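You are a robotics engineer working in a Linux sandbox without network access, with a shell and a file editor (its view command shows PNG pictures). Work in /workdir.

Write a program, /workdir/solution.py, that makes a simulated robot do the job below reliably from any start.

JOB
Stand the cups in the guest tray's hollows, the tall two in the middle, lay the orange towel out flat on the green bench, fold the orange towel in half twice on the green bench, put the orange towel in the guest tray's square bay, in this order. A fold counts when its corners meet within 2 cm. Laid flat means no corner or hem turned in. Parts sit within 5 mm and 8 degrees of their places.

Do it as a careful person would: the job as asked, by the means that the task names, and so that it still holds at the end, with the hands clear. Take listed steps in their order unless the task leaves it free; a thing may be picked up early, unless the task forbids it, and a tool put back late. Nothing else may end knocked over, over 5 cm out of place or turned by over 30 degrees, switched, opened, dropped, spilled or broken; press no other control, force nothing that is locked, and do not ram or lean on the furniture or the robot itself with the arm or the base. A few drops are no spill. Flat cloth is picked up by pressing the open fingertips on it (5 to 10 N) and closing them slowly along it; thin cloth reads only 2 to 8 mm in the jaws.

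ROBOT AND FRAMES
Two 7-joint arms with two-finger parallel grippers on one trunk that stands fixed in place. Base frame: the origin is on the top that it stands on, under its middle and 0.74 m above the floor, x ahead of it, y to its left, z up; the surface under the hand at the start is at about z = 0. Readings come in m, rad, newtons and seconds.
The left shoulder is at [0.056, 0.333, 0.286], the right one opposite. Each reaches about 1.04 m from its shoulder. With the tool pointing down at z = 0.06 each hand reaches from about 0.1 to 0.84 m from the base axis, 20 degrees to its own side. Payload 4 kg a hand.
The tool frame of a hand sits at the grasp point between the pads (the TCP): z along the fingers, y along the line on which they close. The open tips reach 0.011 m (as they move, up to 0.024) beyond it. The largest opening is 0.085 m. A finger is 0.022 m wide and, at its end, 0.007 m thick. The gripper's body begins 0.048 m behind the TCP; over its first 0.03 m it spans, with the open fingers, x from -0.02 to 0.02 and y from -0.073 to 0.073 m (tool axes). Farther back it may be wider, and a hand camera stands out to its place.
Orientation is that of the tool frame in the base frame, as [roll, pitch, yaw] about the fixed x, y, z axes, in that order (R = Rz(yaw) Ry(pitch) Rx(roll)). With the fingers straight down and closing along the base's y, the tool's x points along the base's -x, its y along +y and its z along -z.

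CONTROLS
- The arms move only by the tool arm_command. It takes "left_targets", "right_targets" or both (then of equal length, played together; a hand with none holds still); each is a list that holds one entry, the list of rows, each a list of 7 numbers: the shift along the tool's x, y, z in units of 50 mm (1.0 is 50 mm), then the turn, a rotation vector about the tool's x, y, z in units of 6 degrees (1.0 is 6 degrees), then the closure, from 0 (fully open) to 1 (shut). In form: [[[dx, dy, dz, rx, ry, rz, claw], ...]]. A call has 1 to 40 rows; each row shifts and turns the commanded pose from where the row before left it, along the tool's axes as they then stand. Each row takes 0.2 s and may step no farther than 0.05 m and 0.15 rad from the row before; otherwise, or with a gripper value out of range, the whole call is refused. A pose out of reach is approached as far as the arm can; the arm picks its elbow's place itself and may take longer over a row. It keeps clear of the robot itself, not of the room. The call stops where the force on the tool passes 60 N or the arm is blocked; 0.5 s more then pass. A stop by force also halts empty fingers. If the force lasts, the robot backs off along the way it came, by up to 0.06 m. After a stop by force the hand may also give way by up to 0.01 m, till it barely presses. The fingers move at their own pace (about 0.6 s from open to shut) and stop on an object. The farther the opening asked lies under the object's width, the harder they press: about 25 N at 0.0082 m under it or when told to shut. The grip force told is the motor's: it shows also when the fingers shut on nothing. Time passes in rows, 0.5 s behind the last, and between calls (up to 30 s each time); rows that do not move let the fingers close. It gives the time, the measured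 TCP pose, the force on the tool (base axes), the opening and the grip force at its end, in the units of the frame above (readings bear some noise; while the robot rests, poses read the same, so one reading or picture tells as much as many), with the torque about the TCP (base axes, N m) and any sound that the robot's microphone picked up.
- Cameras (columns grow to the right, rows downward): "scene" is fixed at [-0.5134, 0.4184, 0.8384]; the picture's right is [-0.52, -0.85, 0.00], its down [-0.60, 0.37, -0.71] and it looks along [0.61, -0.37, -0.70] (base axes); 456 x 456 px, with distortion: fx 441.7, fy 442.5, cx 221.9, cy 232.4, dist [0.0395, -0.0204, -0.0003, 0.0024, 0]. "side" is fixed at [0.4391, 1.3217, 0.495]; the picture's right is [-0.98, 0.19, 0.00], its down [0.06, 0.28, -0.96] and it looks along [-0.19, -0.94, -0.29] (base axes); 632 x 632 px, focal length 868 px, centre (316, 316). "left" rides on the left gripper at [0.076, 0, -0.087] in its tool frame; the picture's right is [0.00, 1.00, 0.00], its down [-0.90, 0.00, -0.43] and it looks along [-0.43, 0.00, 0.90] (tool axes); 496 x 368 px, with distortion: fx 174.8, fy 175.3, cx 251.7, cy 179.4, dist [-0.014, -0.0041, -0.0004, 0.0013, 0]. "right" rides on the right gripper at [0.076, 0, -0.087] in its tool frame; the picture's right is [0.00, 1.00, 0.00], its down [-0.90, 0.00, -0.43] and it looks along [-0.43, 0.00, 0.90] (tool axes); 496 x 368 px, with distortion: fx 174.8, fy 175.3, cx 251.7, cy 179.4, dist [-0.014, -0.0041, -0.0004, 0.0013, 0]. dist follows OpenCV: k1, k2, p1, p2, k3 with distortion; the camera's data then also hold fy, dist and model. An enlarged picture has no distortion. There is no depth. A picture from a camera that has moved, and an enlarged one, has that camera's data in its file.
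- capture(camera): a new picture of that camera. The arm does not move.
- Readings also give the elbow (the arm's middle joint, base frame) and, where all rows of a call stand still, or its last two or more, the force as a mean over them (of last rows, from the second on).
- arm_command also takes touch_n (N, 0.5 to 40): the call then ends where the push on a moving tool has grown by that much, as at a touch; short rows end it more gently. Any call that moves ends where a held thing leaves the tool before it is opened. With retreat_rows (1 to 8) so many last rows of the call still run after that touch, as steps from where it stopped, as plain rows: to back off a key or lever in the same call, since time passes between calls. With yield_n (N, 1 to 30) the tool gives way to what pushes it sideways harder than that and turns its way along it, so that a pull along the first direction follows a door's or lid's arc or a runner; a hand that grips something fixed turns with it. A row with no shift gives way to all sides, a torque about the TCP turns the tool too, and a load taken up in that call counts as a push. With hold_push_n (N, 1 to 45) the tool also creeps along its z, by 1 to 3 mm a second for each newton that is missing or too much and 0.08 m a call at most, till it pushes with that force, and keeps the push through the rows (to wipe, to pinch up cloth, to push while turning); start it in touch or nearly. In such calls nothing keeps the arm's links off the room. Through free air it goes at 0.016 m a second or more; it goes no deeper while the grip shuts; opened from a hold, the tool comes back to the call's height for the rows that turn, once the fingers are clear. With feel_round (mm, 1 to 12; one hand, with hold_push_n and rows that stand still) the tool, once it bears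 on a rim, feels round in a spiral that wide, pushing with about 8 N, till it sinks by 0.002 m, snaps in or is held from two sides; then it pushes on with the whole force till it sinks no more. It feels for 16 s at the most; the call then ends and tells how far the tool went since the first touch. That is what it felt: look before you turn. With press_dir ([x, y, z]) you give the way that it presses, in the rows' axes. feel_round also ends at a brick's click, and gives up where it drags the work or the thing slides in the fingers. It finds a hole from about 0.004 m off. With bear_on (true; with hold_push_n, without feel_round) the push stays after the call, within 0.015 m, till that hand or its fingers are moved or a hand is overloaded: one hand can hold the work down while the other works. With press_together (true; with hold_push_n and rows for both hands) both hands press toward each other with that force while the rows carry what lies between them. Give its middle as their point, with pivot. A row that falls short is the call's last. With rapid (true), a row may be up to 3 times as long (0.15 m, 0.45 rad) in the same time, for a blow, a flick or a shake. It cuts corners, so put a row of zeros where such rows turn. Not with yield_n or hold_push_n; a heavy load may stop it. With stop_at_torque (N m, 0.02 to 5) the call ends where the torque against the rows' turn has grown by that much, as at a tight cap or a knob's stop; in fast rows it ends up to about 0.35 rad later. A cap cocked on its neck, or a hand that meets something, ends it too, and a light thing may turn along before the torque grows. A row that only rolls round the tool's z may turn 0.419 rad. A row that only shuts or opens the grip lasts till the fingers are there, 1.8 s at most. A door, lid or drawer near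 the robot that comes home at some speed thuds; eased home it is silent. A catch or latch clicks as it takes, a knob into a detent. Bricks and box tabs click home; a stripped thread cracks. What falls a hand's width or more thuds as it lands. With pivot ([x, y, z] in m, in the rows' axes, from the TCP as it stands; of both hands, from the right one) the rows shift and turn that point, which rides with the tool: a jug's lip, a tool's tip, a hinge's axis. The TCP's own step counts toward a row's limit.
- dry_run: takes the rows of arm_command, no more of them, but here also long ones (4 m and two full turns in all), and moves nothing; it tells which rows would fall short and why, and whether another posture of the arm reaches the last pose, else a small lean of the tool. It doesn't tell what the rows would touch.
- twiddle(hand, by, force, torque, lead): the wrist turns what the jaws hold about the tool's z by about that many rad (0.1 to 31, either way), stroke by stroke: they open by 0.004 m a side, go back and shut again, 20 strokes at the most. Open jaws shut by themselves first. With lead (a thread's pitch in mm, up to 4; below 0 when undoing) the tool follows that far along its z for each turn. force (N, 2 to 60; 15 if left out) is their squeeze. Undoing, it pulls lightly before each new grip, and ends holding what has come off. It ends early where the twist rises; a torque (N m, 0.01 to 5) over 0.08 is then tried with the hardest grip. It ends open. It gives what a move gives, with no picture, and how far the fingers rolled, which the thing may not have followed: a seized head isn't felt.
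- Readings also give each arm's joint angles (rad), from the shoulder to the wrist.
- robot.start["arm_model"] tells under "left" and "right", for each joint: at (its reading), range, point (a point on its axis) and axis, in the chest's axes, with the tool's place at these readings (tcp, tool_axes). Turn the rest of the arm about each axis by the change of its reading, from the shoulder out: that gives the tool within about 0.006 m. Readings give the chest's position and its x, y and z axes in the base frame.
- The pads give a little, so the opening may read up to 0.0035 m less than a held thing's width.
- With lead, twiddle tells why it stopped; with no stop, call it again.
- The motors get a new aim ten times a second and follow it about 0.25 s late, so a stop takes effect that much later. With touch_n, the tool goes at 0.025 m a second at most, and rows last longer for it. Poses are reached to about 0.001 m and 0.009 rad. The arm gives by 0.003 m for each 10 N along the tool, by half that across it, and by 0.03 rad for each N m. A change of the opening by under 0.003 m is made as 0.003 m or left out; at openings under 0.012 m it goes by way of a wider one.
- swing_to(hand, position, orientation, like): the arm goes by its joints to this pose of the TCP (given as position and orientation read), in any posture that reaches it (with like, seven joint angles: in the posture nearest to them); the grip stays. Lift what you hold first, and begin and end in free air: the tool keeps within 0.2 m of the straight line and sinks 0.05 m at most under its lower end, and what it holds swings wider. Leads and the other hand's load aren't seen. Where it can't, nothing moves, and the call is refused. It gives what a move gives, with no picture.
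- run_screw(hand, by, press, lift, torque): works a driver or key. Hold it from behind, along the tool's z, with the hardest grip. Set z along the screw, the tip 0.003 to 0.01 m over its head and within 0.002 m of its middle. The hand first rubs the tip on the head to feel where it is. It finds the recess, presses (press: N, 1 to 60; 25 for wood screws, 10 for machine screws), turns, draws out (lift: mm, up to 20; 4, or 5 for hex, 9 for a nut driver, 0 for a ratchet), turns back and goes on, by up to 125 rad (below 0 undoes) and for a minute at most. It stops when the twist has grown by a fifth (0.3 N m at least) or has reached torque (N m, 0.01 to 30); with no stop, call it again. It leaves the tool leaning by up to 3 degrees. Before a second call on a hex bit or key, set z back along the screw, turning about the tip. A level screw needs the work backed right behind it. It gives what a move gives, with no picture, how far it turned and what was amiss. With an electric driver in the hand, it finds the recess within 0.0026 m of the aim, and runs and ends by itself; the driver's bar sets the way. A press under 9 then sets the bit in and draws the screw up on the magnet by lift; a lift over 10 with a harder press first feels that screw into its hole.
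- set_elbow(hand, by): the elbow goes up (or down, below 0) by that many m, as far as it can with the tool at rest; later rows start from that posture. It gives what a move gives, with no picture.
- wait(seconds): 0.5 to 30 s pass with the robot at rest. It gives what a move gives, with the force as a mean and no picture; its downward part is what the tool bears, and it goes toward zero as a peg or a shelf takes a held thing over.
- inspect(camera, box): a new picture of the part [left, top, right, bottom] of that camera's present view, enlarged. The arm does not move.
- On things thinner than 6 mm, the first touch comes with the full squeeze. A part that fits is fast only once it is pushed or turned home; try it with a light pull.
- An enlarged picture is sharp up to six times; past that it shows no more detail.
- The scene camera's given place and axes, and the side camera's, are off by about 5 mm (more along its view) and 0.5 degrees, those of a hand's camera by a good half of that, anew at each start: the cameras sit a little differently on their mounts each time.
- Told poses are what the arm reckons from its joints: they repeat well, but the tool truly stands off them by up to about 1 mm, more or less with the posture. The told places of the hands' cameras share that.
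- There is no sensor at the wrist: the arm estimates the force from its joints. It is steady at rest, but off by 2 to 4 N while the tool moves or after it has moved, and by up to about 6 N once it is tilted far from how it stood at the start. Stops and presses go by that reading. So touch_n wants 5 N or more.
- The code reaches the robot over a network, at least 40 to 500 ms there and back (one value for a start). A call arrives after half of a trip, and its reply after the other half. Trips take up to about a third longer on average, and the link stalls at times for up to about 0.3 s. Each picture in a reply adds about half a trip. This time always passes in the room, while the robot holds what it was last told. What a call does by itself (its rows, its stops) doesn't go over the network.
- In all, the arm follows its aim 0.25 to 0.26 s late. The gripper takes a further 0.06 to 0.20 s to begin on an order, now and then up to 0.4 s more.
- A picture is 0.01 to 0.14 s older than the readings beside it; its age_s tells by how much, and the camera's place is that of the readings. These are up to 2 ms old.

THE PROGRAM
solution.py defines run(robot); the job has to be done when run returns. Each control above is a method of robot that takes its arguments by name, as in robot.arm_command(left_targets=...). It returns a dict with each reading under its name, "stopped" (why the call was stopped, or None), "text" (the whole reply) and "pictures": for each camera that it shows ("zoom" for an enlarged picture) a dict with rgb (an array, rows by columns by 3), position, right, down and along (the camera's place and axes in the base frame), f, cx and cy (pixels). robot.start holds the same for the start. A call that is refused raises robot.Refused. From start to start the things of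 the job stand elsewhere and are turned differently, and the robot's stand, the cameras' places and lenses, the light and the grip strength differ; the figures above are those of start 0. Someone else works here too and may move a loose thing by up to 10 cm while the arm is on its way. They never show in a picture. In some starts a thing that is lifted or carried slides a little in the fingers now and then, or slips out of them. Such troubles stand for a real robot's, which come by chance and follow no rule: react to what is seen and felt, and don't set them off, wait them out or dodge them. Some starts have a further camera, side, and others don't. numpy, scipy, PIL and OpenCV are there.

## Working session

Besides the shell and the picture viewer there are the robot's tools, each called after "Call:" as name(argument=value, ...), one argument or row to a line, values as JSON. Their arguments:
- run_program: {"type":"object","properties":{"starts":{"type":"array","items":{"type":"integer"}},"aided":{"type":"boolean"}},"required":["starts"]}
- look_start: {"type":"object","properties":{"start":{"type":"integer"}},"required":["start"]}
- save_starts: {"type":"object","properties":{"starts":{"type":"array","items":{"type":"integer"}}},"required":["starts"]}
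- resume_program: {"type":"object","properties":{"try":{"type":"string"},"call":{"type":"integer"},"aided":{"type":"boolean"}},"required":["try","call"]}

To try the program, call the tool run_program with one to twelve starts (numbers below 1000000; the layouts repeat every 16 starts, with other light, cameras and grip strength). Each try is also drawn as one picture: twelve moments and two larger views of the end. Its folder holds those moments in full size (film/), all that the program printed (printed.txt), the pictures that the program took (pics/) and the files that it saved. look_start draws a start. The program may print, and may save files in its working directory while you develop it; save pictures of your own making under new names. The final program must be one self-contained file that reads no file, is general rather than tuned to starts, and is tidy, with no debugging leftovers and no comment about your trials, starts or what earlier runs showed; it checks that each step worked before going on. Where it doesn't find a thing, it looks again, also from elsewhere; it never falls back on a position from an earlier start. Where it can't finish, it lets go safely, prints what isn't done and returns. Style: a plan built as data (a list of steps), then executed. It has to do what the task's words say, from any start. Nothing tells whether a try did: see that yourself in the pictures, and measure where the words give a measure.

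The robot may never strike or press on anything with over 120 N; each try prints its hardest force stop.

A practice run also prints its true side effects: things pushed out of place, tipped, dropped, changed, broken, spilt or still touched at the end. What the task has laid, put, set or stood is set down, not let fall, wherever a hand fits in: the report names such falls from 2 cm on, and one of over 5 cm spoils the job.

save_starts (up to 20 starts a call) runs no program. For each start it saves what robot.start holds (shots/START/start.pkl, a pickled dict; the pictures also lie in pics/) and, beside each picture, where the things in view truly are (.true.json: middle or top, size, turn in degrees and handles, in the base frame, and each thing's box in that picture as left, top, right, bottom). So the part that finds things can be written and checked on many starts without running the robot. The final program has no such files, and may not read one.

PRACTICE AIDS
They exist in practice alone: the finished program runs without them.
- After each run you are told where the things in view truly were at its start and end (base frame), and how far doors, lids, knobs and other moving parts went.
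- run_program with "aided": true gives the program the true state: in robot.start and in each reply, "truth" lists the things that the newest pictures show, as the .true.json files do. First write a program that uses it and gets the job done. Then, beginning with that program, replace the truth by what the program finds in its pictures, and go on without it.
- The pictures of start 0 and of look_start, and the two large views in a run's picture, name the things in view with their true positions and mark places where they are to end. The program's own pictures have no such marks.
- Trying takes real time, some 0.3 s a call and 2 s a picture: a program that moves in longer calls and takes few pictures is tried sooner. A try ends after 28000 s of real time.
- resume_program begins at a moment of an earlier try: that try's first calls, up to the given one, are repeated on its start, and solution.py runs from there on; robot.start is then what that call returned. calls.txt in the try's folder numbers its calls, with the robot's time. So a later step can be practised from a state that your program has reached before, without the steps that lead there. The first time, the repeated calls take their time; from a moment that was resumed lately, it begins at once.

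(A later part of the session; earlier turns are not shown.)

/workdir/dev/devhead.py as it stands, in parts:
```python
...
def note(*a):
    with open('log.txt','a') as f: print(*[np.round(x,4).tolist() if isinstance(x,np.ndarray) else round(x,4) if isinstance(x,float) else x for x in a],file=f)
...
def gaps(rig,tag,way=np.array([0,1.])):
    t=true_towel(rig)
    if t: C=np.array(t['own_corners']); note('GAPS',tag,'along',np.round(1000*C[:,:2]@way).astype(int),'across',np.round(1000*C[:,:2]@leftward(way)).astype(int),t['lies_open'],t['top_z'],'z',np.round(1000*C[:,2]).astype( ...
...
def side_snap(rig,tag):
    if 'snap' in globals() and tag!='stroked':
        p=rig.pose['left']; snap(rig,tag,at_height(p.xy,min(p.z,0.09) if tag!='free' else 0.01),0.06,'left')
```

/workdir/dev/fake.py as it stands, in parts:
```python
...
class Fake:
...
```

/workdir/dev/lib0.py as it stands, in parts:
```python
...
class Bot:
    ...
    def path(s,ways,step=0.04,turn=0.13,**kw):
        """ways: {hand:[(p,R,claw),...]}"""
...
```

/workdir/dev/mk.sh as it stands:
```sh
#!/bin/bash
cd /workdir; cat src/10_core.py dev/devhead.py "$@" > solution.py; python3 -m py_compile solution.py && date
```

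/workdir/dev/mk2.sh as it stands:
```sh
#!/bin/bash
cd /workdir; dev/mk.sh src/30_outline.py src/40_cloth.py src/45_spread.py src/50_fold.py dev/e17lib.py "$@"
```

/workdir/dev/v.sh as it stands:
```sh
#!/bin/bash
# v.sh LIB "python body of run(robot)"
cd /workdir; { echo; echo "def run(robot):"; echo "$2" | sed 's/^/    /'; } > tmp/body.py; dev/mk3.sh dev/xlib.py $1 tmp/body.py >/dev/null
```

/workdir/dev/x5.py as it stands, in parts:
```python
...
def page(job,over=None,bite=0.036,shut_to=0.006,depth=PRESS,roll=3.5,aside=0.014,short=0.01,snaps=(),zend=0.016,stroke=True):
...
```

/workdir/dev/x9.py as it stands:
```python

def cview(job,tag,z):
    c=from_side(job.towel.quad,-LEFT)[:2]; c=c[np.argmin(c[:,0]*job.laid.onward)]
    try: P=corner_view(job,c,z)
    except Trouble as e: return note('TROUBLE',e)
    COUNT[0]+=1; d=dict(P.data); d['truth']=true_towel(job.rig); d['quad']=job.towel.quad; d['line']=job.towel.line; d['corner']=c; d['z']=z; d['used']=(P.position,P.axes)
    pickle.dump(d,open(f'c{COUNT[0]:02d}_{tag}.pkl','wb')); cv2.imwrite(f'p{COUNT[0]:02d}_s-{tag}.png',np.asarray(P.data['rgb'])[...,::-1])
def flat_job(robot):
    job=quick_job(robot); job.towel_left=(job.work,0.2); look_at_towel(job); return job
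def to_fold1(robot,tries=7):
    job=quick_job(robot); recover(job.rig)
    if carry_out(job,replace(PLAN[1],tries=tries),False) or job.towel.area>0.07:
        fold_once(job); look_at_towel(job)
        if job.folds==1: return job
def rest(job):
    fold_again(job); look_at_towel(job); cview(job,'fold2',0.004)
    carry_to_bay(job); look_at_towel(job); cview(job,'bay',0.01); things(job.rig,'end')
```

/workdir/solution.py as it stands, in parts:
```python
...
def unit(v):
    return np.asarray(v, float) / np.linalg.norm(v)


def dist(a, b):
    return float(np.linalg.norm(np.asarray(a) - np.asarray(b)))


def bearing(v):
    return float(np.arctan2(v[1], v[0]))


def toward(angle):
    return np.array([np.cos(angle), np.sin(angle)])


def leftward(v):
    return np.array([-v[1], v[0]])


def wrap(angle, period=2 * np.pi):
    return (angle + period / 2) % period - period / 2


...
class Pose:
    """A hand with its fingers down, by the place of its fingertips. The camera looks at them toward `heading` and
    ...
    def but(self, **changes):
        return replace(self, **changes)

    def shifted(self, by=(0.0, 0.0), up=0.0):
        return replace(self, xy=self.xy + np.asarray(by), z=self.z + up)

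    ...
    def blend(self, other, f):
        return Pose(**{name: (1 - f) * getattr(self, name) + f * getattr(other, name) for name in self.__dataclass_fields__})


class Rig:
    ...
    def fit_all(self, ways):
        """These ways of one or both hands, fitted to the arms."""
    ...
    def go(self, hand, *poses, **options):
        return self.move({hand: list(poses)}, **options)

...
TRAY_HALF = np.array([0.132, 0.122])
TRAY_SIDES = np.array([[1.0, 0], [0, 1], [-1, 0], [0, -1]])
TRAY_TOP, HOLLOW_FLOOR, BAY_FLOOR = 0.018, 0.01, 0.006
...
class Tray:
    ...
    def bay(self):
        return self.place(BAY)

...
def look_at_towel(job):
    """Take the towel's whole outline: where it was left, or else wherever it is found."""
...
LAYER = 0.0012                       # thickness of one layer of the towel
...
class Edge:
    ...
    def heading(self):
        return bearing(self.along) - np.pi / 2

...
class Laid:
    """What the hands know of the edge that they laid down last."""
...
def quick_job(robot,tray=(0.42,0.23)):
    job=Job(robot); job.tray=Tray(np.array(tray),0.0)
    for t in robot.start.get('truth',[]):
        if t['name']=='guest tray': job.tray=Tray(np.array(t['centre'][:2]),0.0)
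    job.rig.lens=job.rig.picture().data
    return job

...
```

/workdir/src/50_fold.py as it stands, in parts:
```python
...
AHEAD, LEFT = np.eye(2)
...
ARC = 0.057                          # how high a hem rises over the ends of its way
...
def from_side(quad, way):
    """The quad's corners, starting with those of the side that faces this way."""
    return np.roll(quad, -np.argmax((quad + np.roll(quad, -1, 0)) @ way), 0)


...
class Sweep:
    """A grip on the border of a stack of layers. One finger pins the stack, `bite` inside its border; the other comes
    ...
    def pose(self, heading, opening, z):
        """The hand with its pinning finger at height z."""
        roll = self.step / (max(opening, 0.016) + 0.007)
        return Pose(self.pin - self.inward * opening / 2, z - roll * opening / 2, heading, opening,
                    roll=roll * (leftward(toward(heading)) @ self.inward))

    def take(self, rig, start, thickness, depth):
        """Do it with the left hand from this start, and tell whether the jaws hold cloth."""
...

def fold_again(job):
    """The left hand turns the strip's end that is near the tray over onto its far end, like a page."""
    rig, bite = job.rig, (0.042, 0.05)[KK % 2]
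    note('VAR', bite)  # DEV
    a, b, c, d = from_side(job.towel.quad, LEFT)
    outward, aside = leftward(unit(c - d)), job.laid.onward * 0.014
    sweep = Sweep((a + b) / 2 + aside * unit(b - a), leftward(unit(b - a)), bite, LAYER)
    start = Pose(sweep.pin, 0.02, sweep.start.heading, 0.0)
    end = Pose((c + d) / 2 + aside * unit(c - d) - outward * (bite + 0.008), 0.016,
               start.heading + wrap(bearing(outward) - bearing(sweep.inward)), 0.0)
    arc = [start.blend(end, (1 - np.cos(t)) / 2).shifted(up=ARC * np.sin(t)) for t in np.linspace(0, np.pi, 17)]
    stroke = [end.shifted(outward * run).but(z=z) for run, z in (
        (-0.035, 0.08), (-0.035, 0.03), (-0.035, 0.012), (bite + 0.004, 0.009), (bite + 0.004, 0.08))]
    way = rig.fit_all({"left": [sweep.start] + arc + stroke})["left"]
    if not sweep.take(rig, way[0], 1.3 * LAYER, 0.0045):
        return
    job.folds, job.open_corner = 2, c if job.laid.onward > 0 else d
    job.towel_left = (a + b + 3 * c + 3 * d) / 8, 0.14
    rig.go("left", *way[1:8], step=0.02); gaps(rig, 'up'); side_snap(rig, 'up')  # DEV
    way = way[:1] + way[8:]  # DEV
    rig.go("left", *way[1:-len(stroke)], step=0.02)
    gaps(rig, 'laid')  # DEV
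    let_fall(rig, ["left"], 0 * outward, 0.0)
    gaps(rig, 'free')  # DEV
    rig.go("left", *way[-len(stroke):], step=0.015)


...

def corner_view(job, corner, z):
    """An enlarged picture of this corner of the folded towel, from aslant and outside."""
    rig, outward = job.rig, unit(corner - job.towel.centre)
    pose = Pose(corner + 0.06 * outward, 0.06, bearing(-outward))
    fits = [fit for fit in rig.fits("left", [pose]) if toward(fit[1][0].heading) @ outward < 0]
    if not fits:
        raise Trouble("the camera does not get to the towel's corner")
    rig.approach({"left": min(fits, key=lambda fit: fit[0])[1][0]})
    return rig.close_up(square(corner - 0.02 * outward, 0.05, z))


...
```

View /workdir/tmp/m.png

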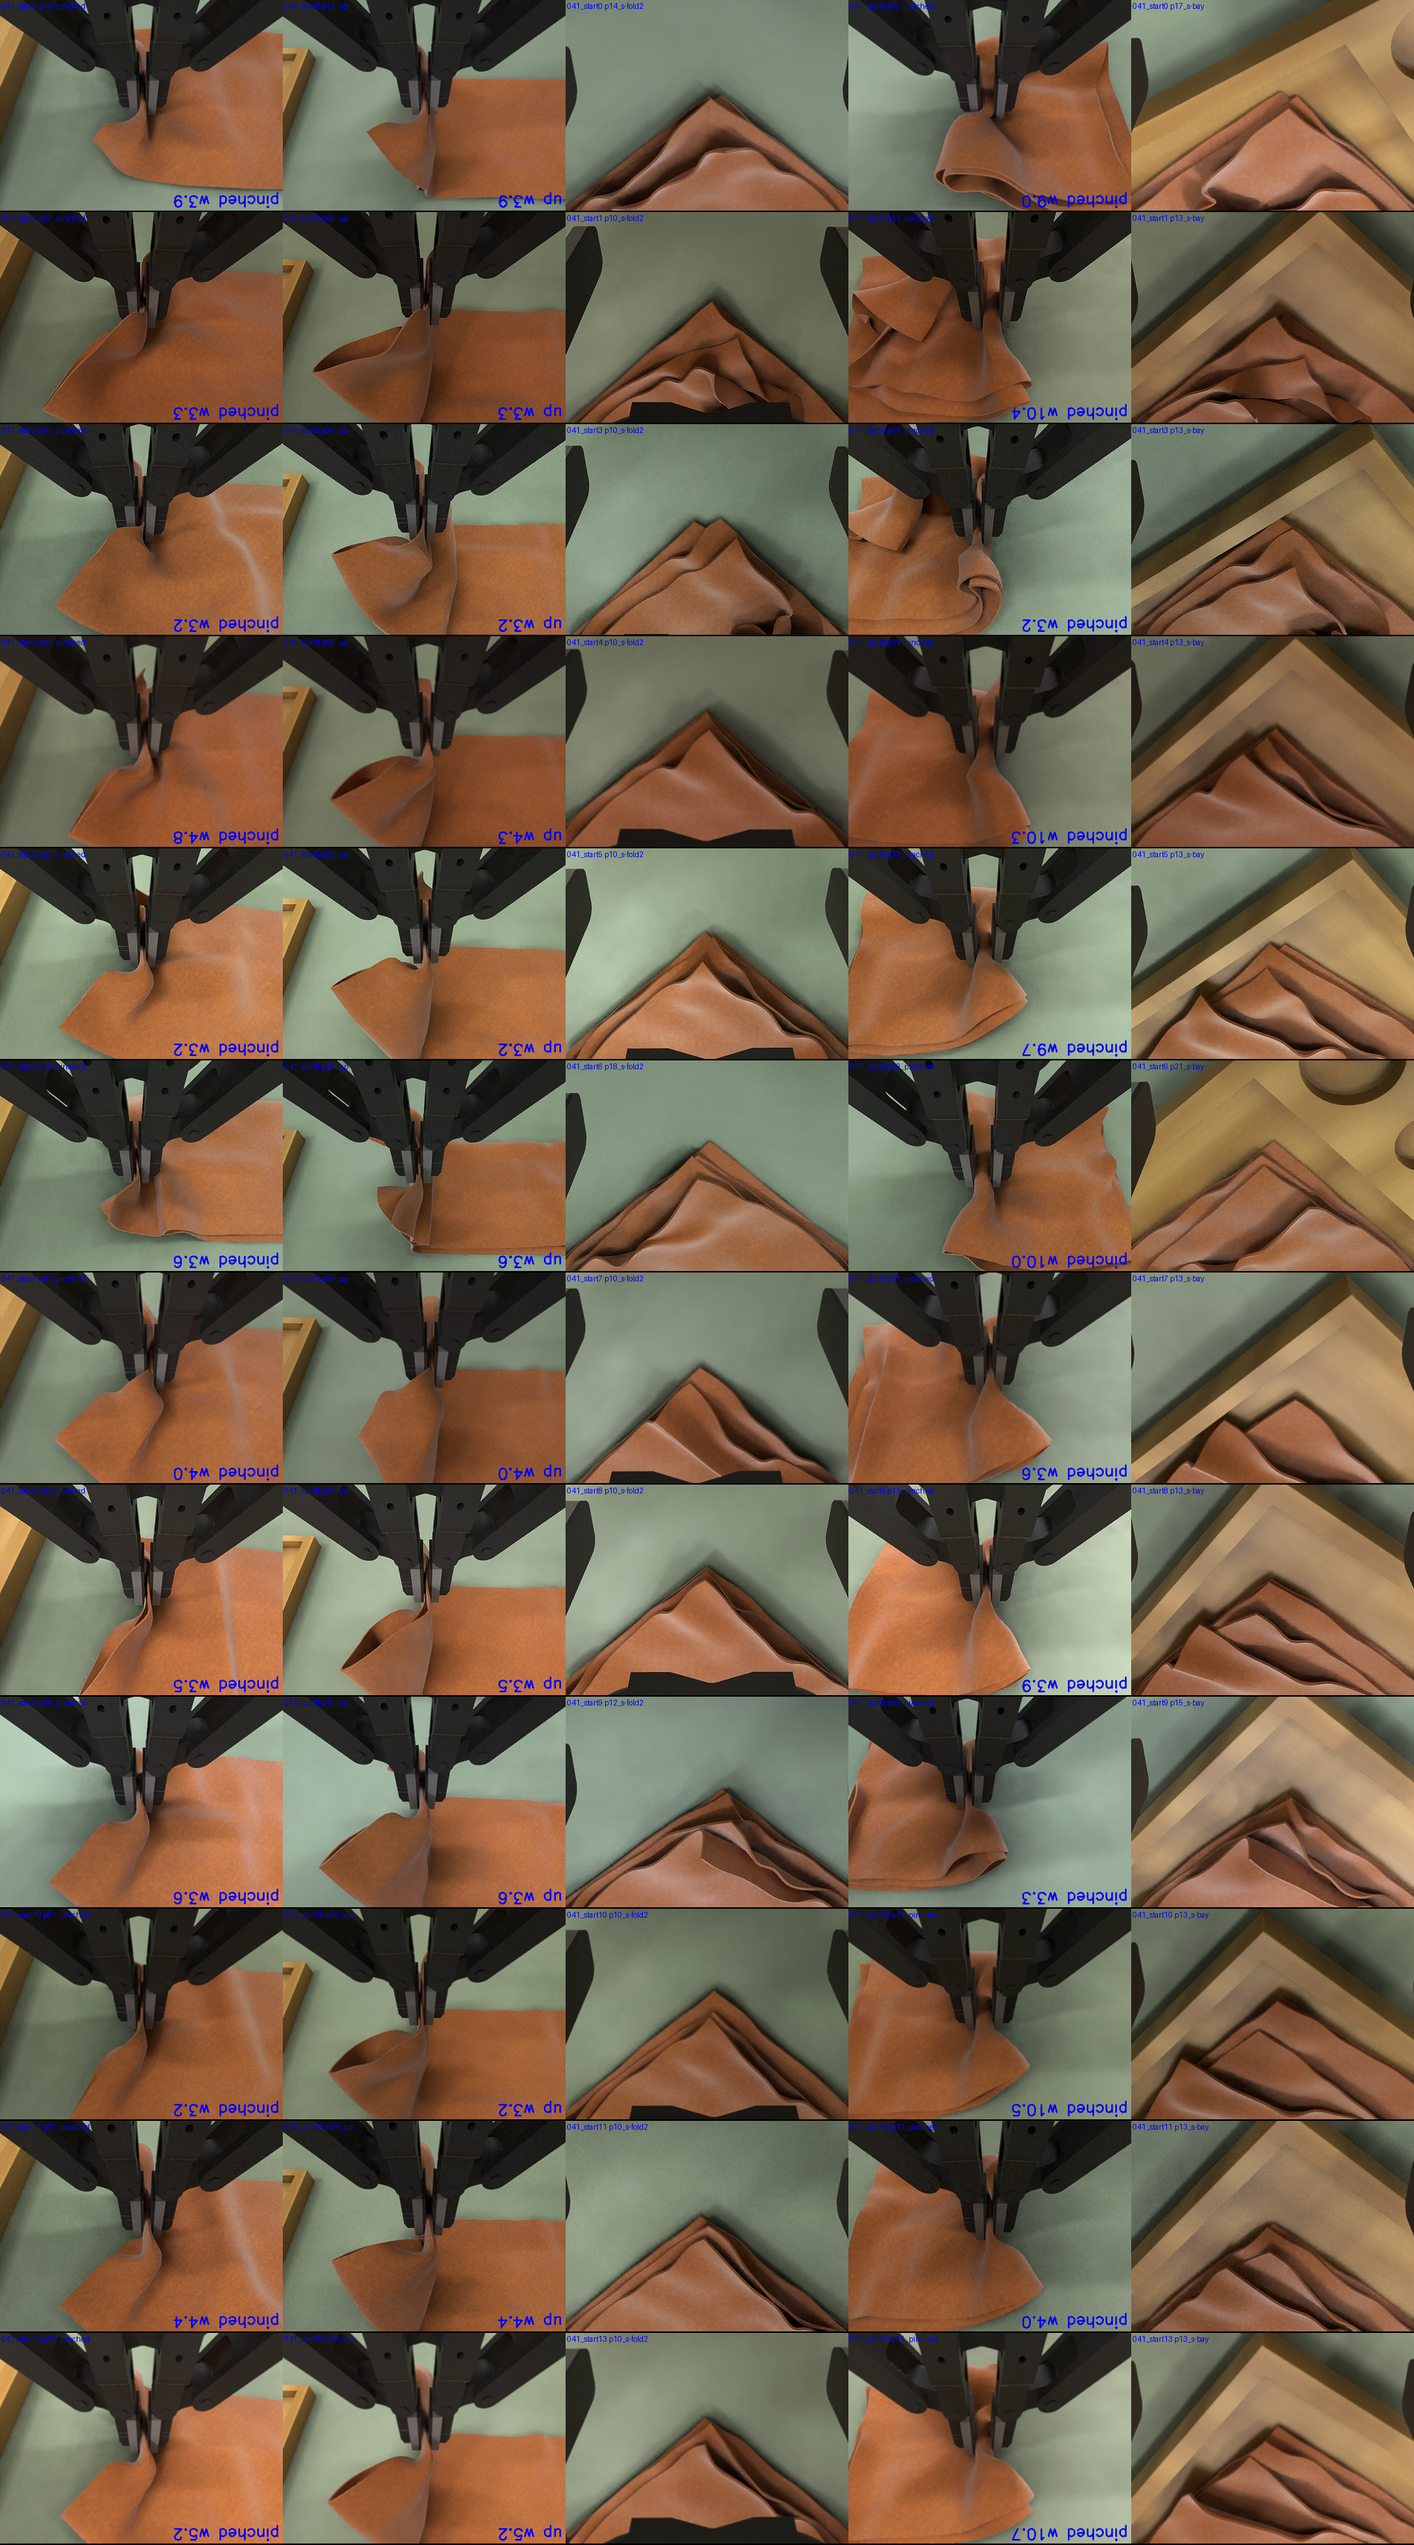

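```bash
cd /workdir; cp -r src dev/src_v41; python3 - <<'E'
s=open('src/50_fold.py').read()
old=s[s.index("def fold_again"):s.index("def corner_view")]
new='''def tilted(pose, way, tilt):
    """This pose with the wrist tilted over toward `way`, which lies across its heading."""
    return pose.but(roll=-tilt * (leftward(toward(pose.heading)) @ way))


def laying_off(shut, way, run):
    """From this tilted pose: the upper finger opens, and the lower one draws out toward `way` from under the cloth."""
    opening, tilt = 0.045, abs(shut.roll)
    apart = shut.shifted(-way * opening / 2 * np.cos(tilt), opening / 2 * np.sin(tilt)).but(opening=opening)
    out = apart.shifted(way * run)
    return [shut.blend(apart, f) for f in (0.25, 0.5, 0.75, 1, 1)] + [out, out.shifted(up=0.03), out.shifted(up=0.08).but(roll=0.0)]


def fold_again(job):
    """The left hand turns the strip's far end over onto the end that is near the tray, like a page."""
    rig, bite, tilt = job.rig, (0.042, 0.036)[KK % 2], 0.8
    note('VAR', bite)  # DEV
    a, b, c, d = from_side(job.towel.quad, -LEFT)
    outward, aside = leftward(unit(c - d)), -job.laid.onward * 0.014
    sweep = Sweep((a + b) / 2 + aside * unit(b - a), leftward(unit(b - a)), bite, LAYER)
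    start = Pose(sweep.pin, 0.02, sweep.start.heading, 0.0)
    end = tilted(Pose((c + d) / 2 + aside * unit(c - d) - outward * (bite + 0.002), 0.012,
                      start.heading + wrap(bearing(outward) - bearing(sweep.inward)), 0.0), outward, tilt)
    arc = [start.blend(end, (1 - np.cos(t)) / 2).shifted(up=ARC * np.sin(t)) for t in np.linspace(0, np.pi, 17)]
    off = laying_off(end, outward, bite + 0.008)
    way = rig.fit_all({"left": [sweep.start] + arc + off})["left"]
    if not sweep.take(rig, way[0], 1.3 * LAYER, 0.0045):
        return
    job.folds, job.open_corner = 2, d if job.laid.onward > 0 else c
    job.towel_left = (a + b + 3 * c + 3 * d) / 8, 0.14
    rig.go("left", *way[1:8], step=0.02); gaps(rig, 'up')  # DEV
    way = way[:1] + way[8:]  # DEV
    rig.go("left", *way[1:-len(off)], step=0.02)
    gaps(rig, 'laid')  # DEV
    rig.go("left", *way[-len(off):-3], step=0.01); gaps(rig, 'open'); side_snap(rig, 'open')  # DEV
    rig.go("left", *way[-3:], step=0.01)


def carry_to_bay(job):
    """Take the packet by its hems and draw it over the tray's rim into the bay."""
    rig, bite = job.rig, 0.042
    shift, kind = (0.0, 0.018)[KK // 2 % 2], KK % 3
    note('VAR', shift, kind)  # DEV
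    way = max(TRAY_SIDES @ job.tray.axes, key=lambda side: side @ LEFT)
    a, b, c, d = from_side(job.towel.quad, way)
    aside = job.laid.onward * shift
    sweep = Sweep((a + b) / 2 + aside * unit(b - a), leftward(unit(b - a)), bite, 1.8 * LAYER)
    lifted = Pose(sweep.pin + 0.015 * way, 0.025, sweep.start.heading, 0.0)
    end = Pose(job.tray.bay + way * (dist(a + b, c + d) / 4 - bite + 0.004) + aside * leftward(way), BAY_FLOOR + 0.011,
               lifted.heading + wrap(bearing(-way) - bearing(sweep.inward)), 0.0)
    rim = (end.xy - job.tray.centre) @ way + TRAY_HALF[1]
    if kind == 0:
        off = laying_off(tilted(end, way, 0.7), way, bite + 0.004)
        end = tilted(end, way, 0.7)
    else:
        end = end.but(z=BAY_FLOOR + (0.001, 0.011)[kind - 1])
        apart = end.shifted(way * 0.028).but(opening=0.056)
        off = [end.blend(apart, f) for f in np.linspace(0, 1, 9)] + [apart, apart.shifted(up=0.01), apart.shifted(up=0.03), apart.shifted(up=0.08)]
    poses = rig.fit_all({"left": [sweep.start, lifted] + [end.shifted(-way * run).but(z=z, roll=end.roll * f) for run, z, f in (
        (rim + 0.04, 0.042, 0), (rim - 0.03, 0.042, 0.5), (0.04, 0.032, 1), (0.004, 0.02, 1))] + [end] + off})["left"]
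    if not sweep.take(rig, poses[0], 2.4 * LAYER, 0.0045):
        return
    job.towel_left = job.tray.bay, 0.14
    rig.go("left", *poses[1:4], step=0.015); gaps(rig, 'lifted'); side_snap(rig, 'lifted')  # DEV
    rig.go("left", *poses[4:-len(off)], step=0.015, pressing=True)
    gaps(rig, 'laid')  # DEV
    rig.go("left", *poses[-len(off):-3], step=0.01, pressing=True); gaps(rig, 'open'); side_snap(rig, 'open')  # DEV
    rig.go("left", *poses[-3:], step=0.01)


'''
s=s.replace(old,new); open('src/50_fold.py','w').write(s)
s=open('dev/x9.py').read()
s=s.replace("from_side(job.towel.quad,-LEFT)[:2]","from_side(job.towel.quad,LEFT)[:2]"); open('dev/x9.py','w').write(s)
s=open('dev/devhead.py').read()
s=s.replace("if 'snap' in globals() and tag!='stroked':","if 'snap' in globals() and tag!='stroked':"); open('dev/devhead.py','w').write(s)
E
dev/v.sh dev/x9.py "job=to_fold1(robot)
if job: rest(job)"
cat > dev/fk6.py <<'E'
import sys,os,glob; sys.path[:0]=['/workdir','/workdir/dev']; os.chdir('/workdir/tmp')
import solution as S,fake,numpy as np
S.snap=lambda *a,**k:None
for k,on in ((10,-1),(0,1),(9,-1),(6,1),(11,-1)):
    open('log.txt','w').close(); S.KK=k
    V=lambda t:sorted(glob.glob(f'/workdir/runs/041_start{k}/v*_{t}.pkl'))
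    tray={9:(0.37,0.38),6:(0.37,0.23),11:(0.42,0.28)}.get(k,(0.42,0.23))
    job=S.quick_job(fake.Fake(k,V('fold1')[:1]+V('fold2')[:1]*2+V('bay')[:1]*3),tray); job.folds=1; job.towel_left=job.work,0.18; job.laid=S.Laid(job.work,on,False)
    S.look_at_towel(job); S.rest(job)
    print(k,''.join(l[:50]+'\n' if len(l)>50 else l for l in open('log.txt') if not l.startswith(('TOWEL','GAPS')))[-3000:] if k==0 else [l for l in open('log.txt') if 'TROUB' in l])
E
python3 dev/fk6.py
```

```text
10 []
0   t 2.9 arm | l [0.4353,0.3256,0.2514] F[0.0,0.0,0
  t 6.4 arm | l [0.45,-0.08,0.341] F[0.0,0.0,0.0] 
SIZE [139, 274, 137, 274] [5, 6, 2, 0]
VAR 0.042
  t 13.3 arm | l [0.4305,-0.2041,0.1301] F[0.0,0.0
  t 14.8 arm | l [0.4305,-0.2041,0.0184] F[0.0,0.0
TOUCH -0.0011 -0.019 -0.019 [0.0, 0.0, 0.0]
  t 18.9 arm | l [0.4301,-0.1769,0.0266] F[0.0,0.0
HELD [0.009]
  t 20.8 arm | l [0.4301,-0.1118,0.0933] F[0.0,0.0
  t 23.7 arm | l [0.4327,0.0295,0.0284] F[0.0,0.0,
  t 25.2 arm | l [0.4327,0.0125,0.0432] F[0.0,0.0,
  t 29.1 arm | l [0.4299,0.0467,0.13] F[0.0,0.0,0.
  t 36.0 arm | l [0.464,-0.0119,0.341] F[0.0,0.0,0
  t 37.9 arm | l [0.4645,-0.1318,0.341] F[0.0,0.0,
SIZE [138, 139, 138, 136] [5, 2, 1, 4]
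  t 41.0 arm | l [0.3328,-0.0344,0.0705] F[0.0,0.0
VAR 0.0 0
  t 49.1 arm | l [0.4456,-0.0945,0.1301] F[0.0,0.0
  t 50.6 arm | l [0.4456,-0.0945,0.0192] F[0.0,0.0
TOUCH 0.0002 0.0343 0.0343 [0.0, 0.0, 0.0]
  t 54.7 arm | l [0.4452,-0.121,0.0278] F[0.0,0.0,
HELD [0.009]
  t 59.2 arm | l [0.452,0.1462,0.0644] F[0.0,0.0,0
  t 61.9 arm | l [0.452,0.2761,0.0352] F[0.0,0.0,0
  t 63.4 arm | l [0.452,0.2576,0.0482] F[0.0,0.0,0
  t 66.7 arm | l [0.452,0.2895,0.1334] F[0.0,0.0,0
  t 72.6 arm | l [0.472,0.23,0.341] F[0.0,0.0,0.0]
SIZE [138, 170, 141, 145] [18, 6, 3, 8]
BAY [9, -5] [1, -5] 10
  t 81.1 arm | l [0.356,0.3345,0.1503] F[0.0,0.0,0
  t 83.2 arm | l [0.336,0.3453,0.071] F[0.0,0.0,0.
CUPS end []

9 []
6 []
11 []
```

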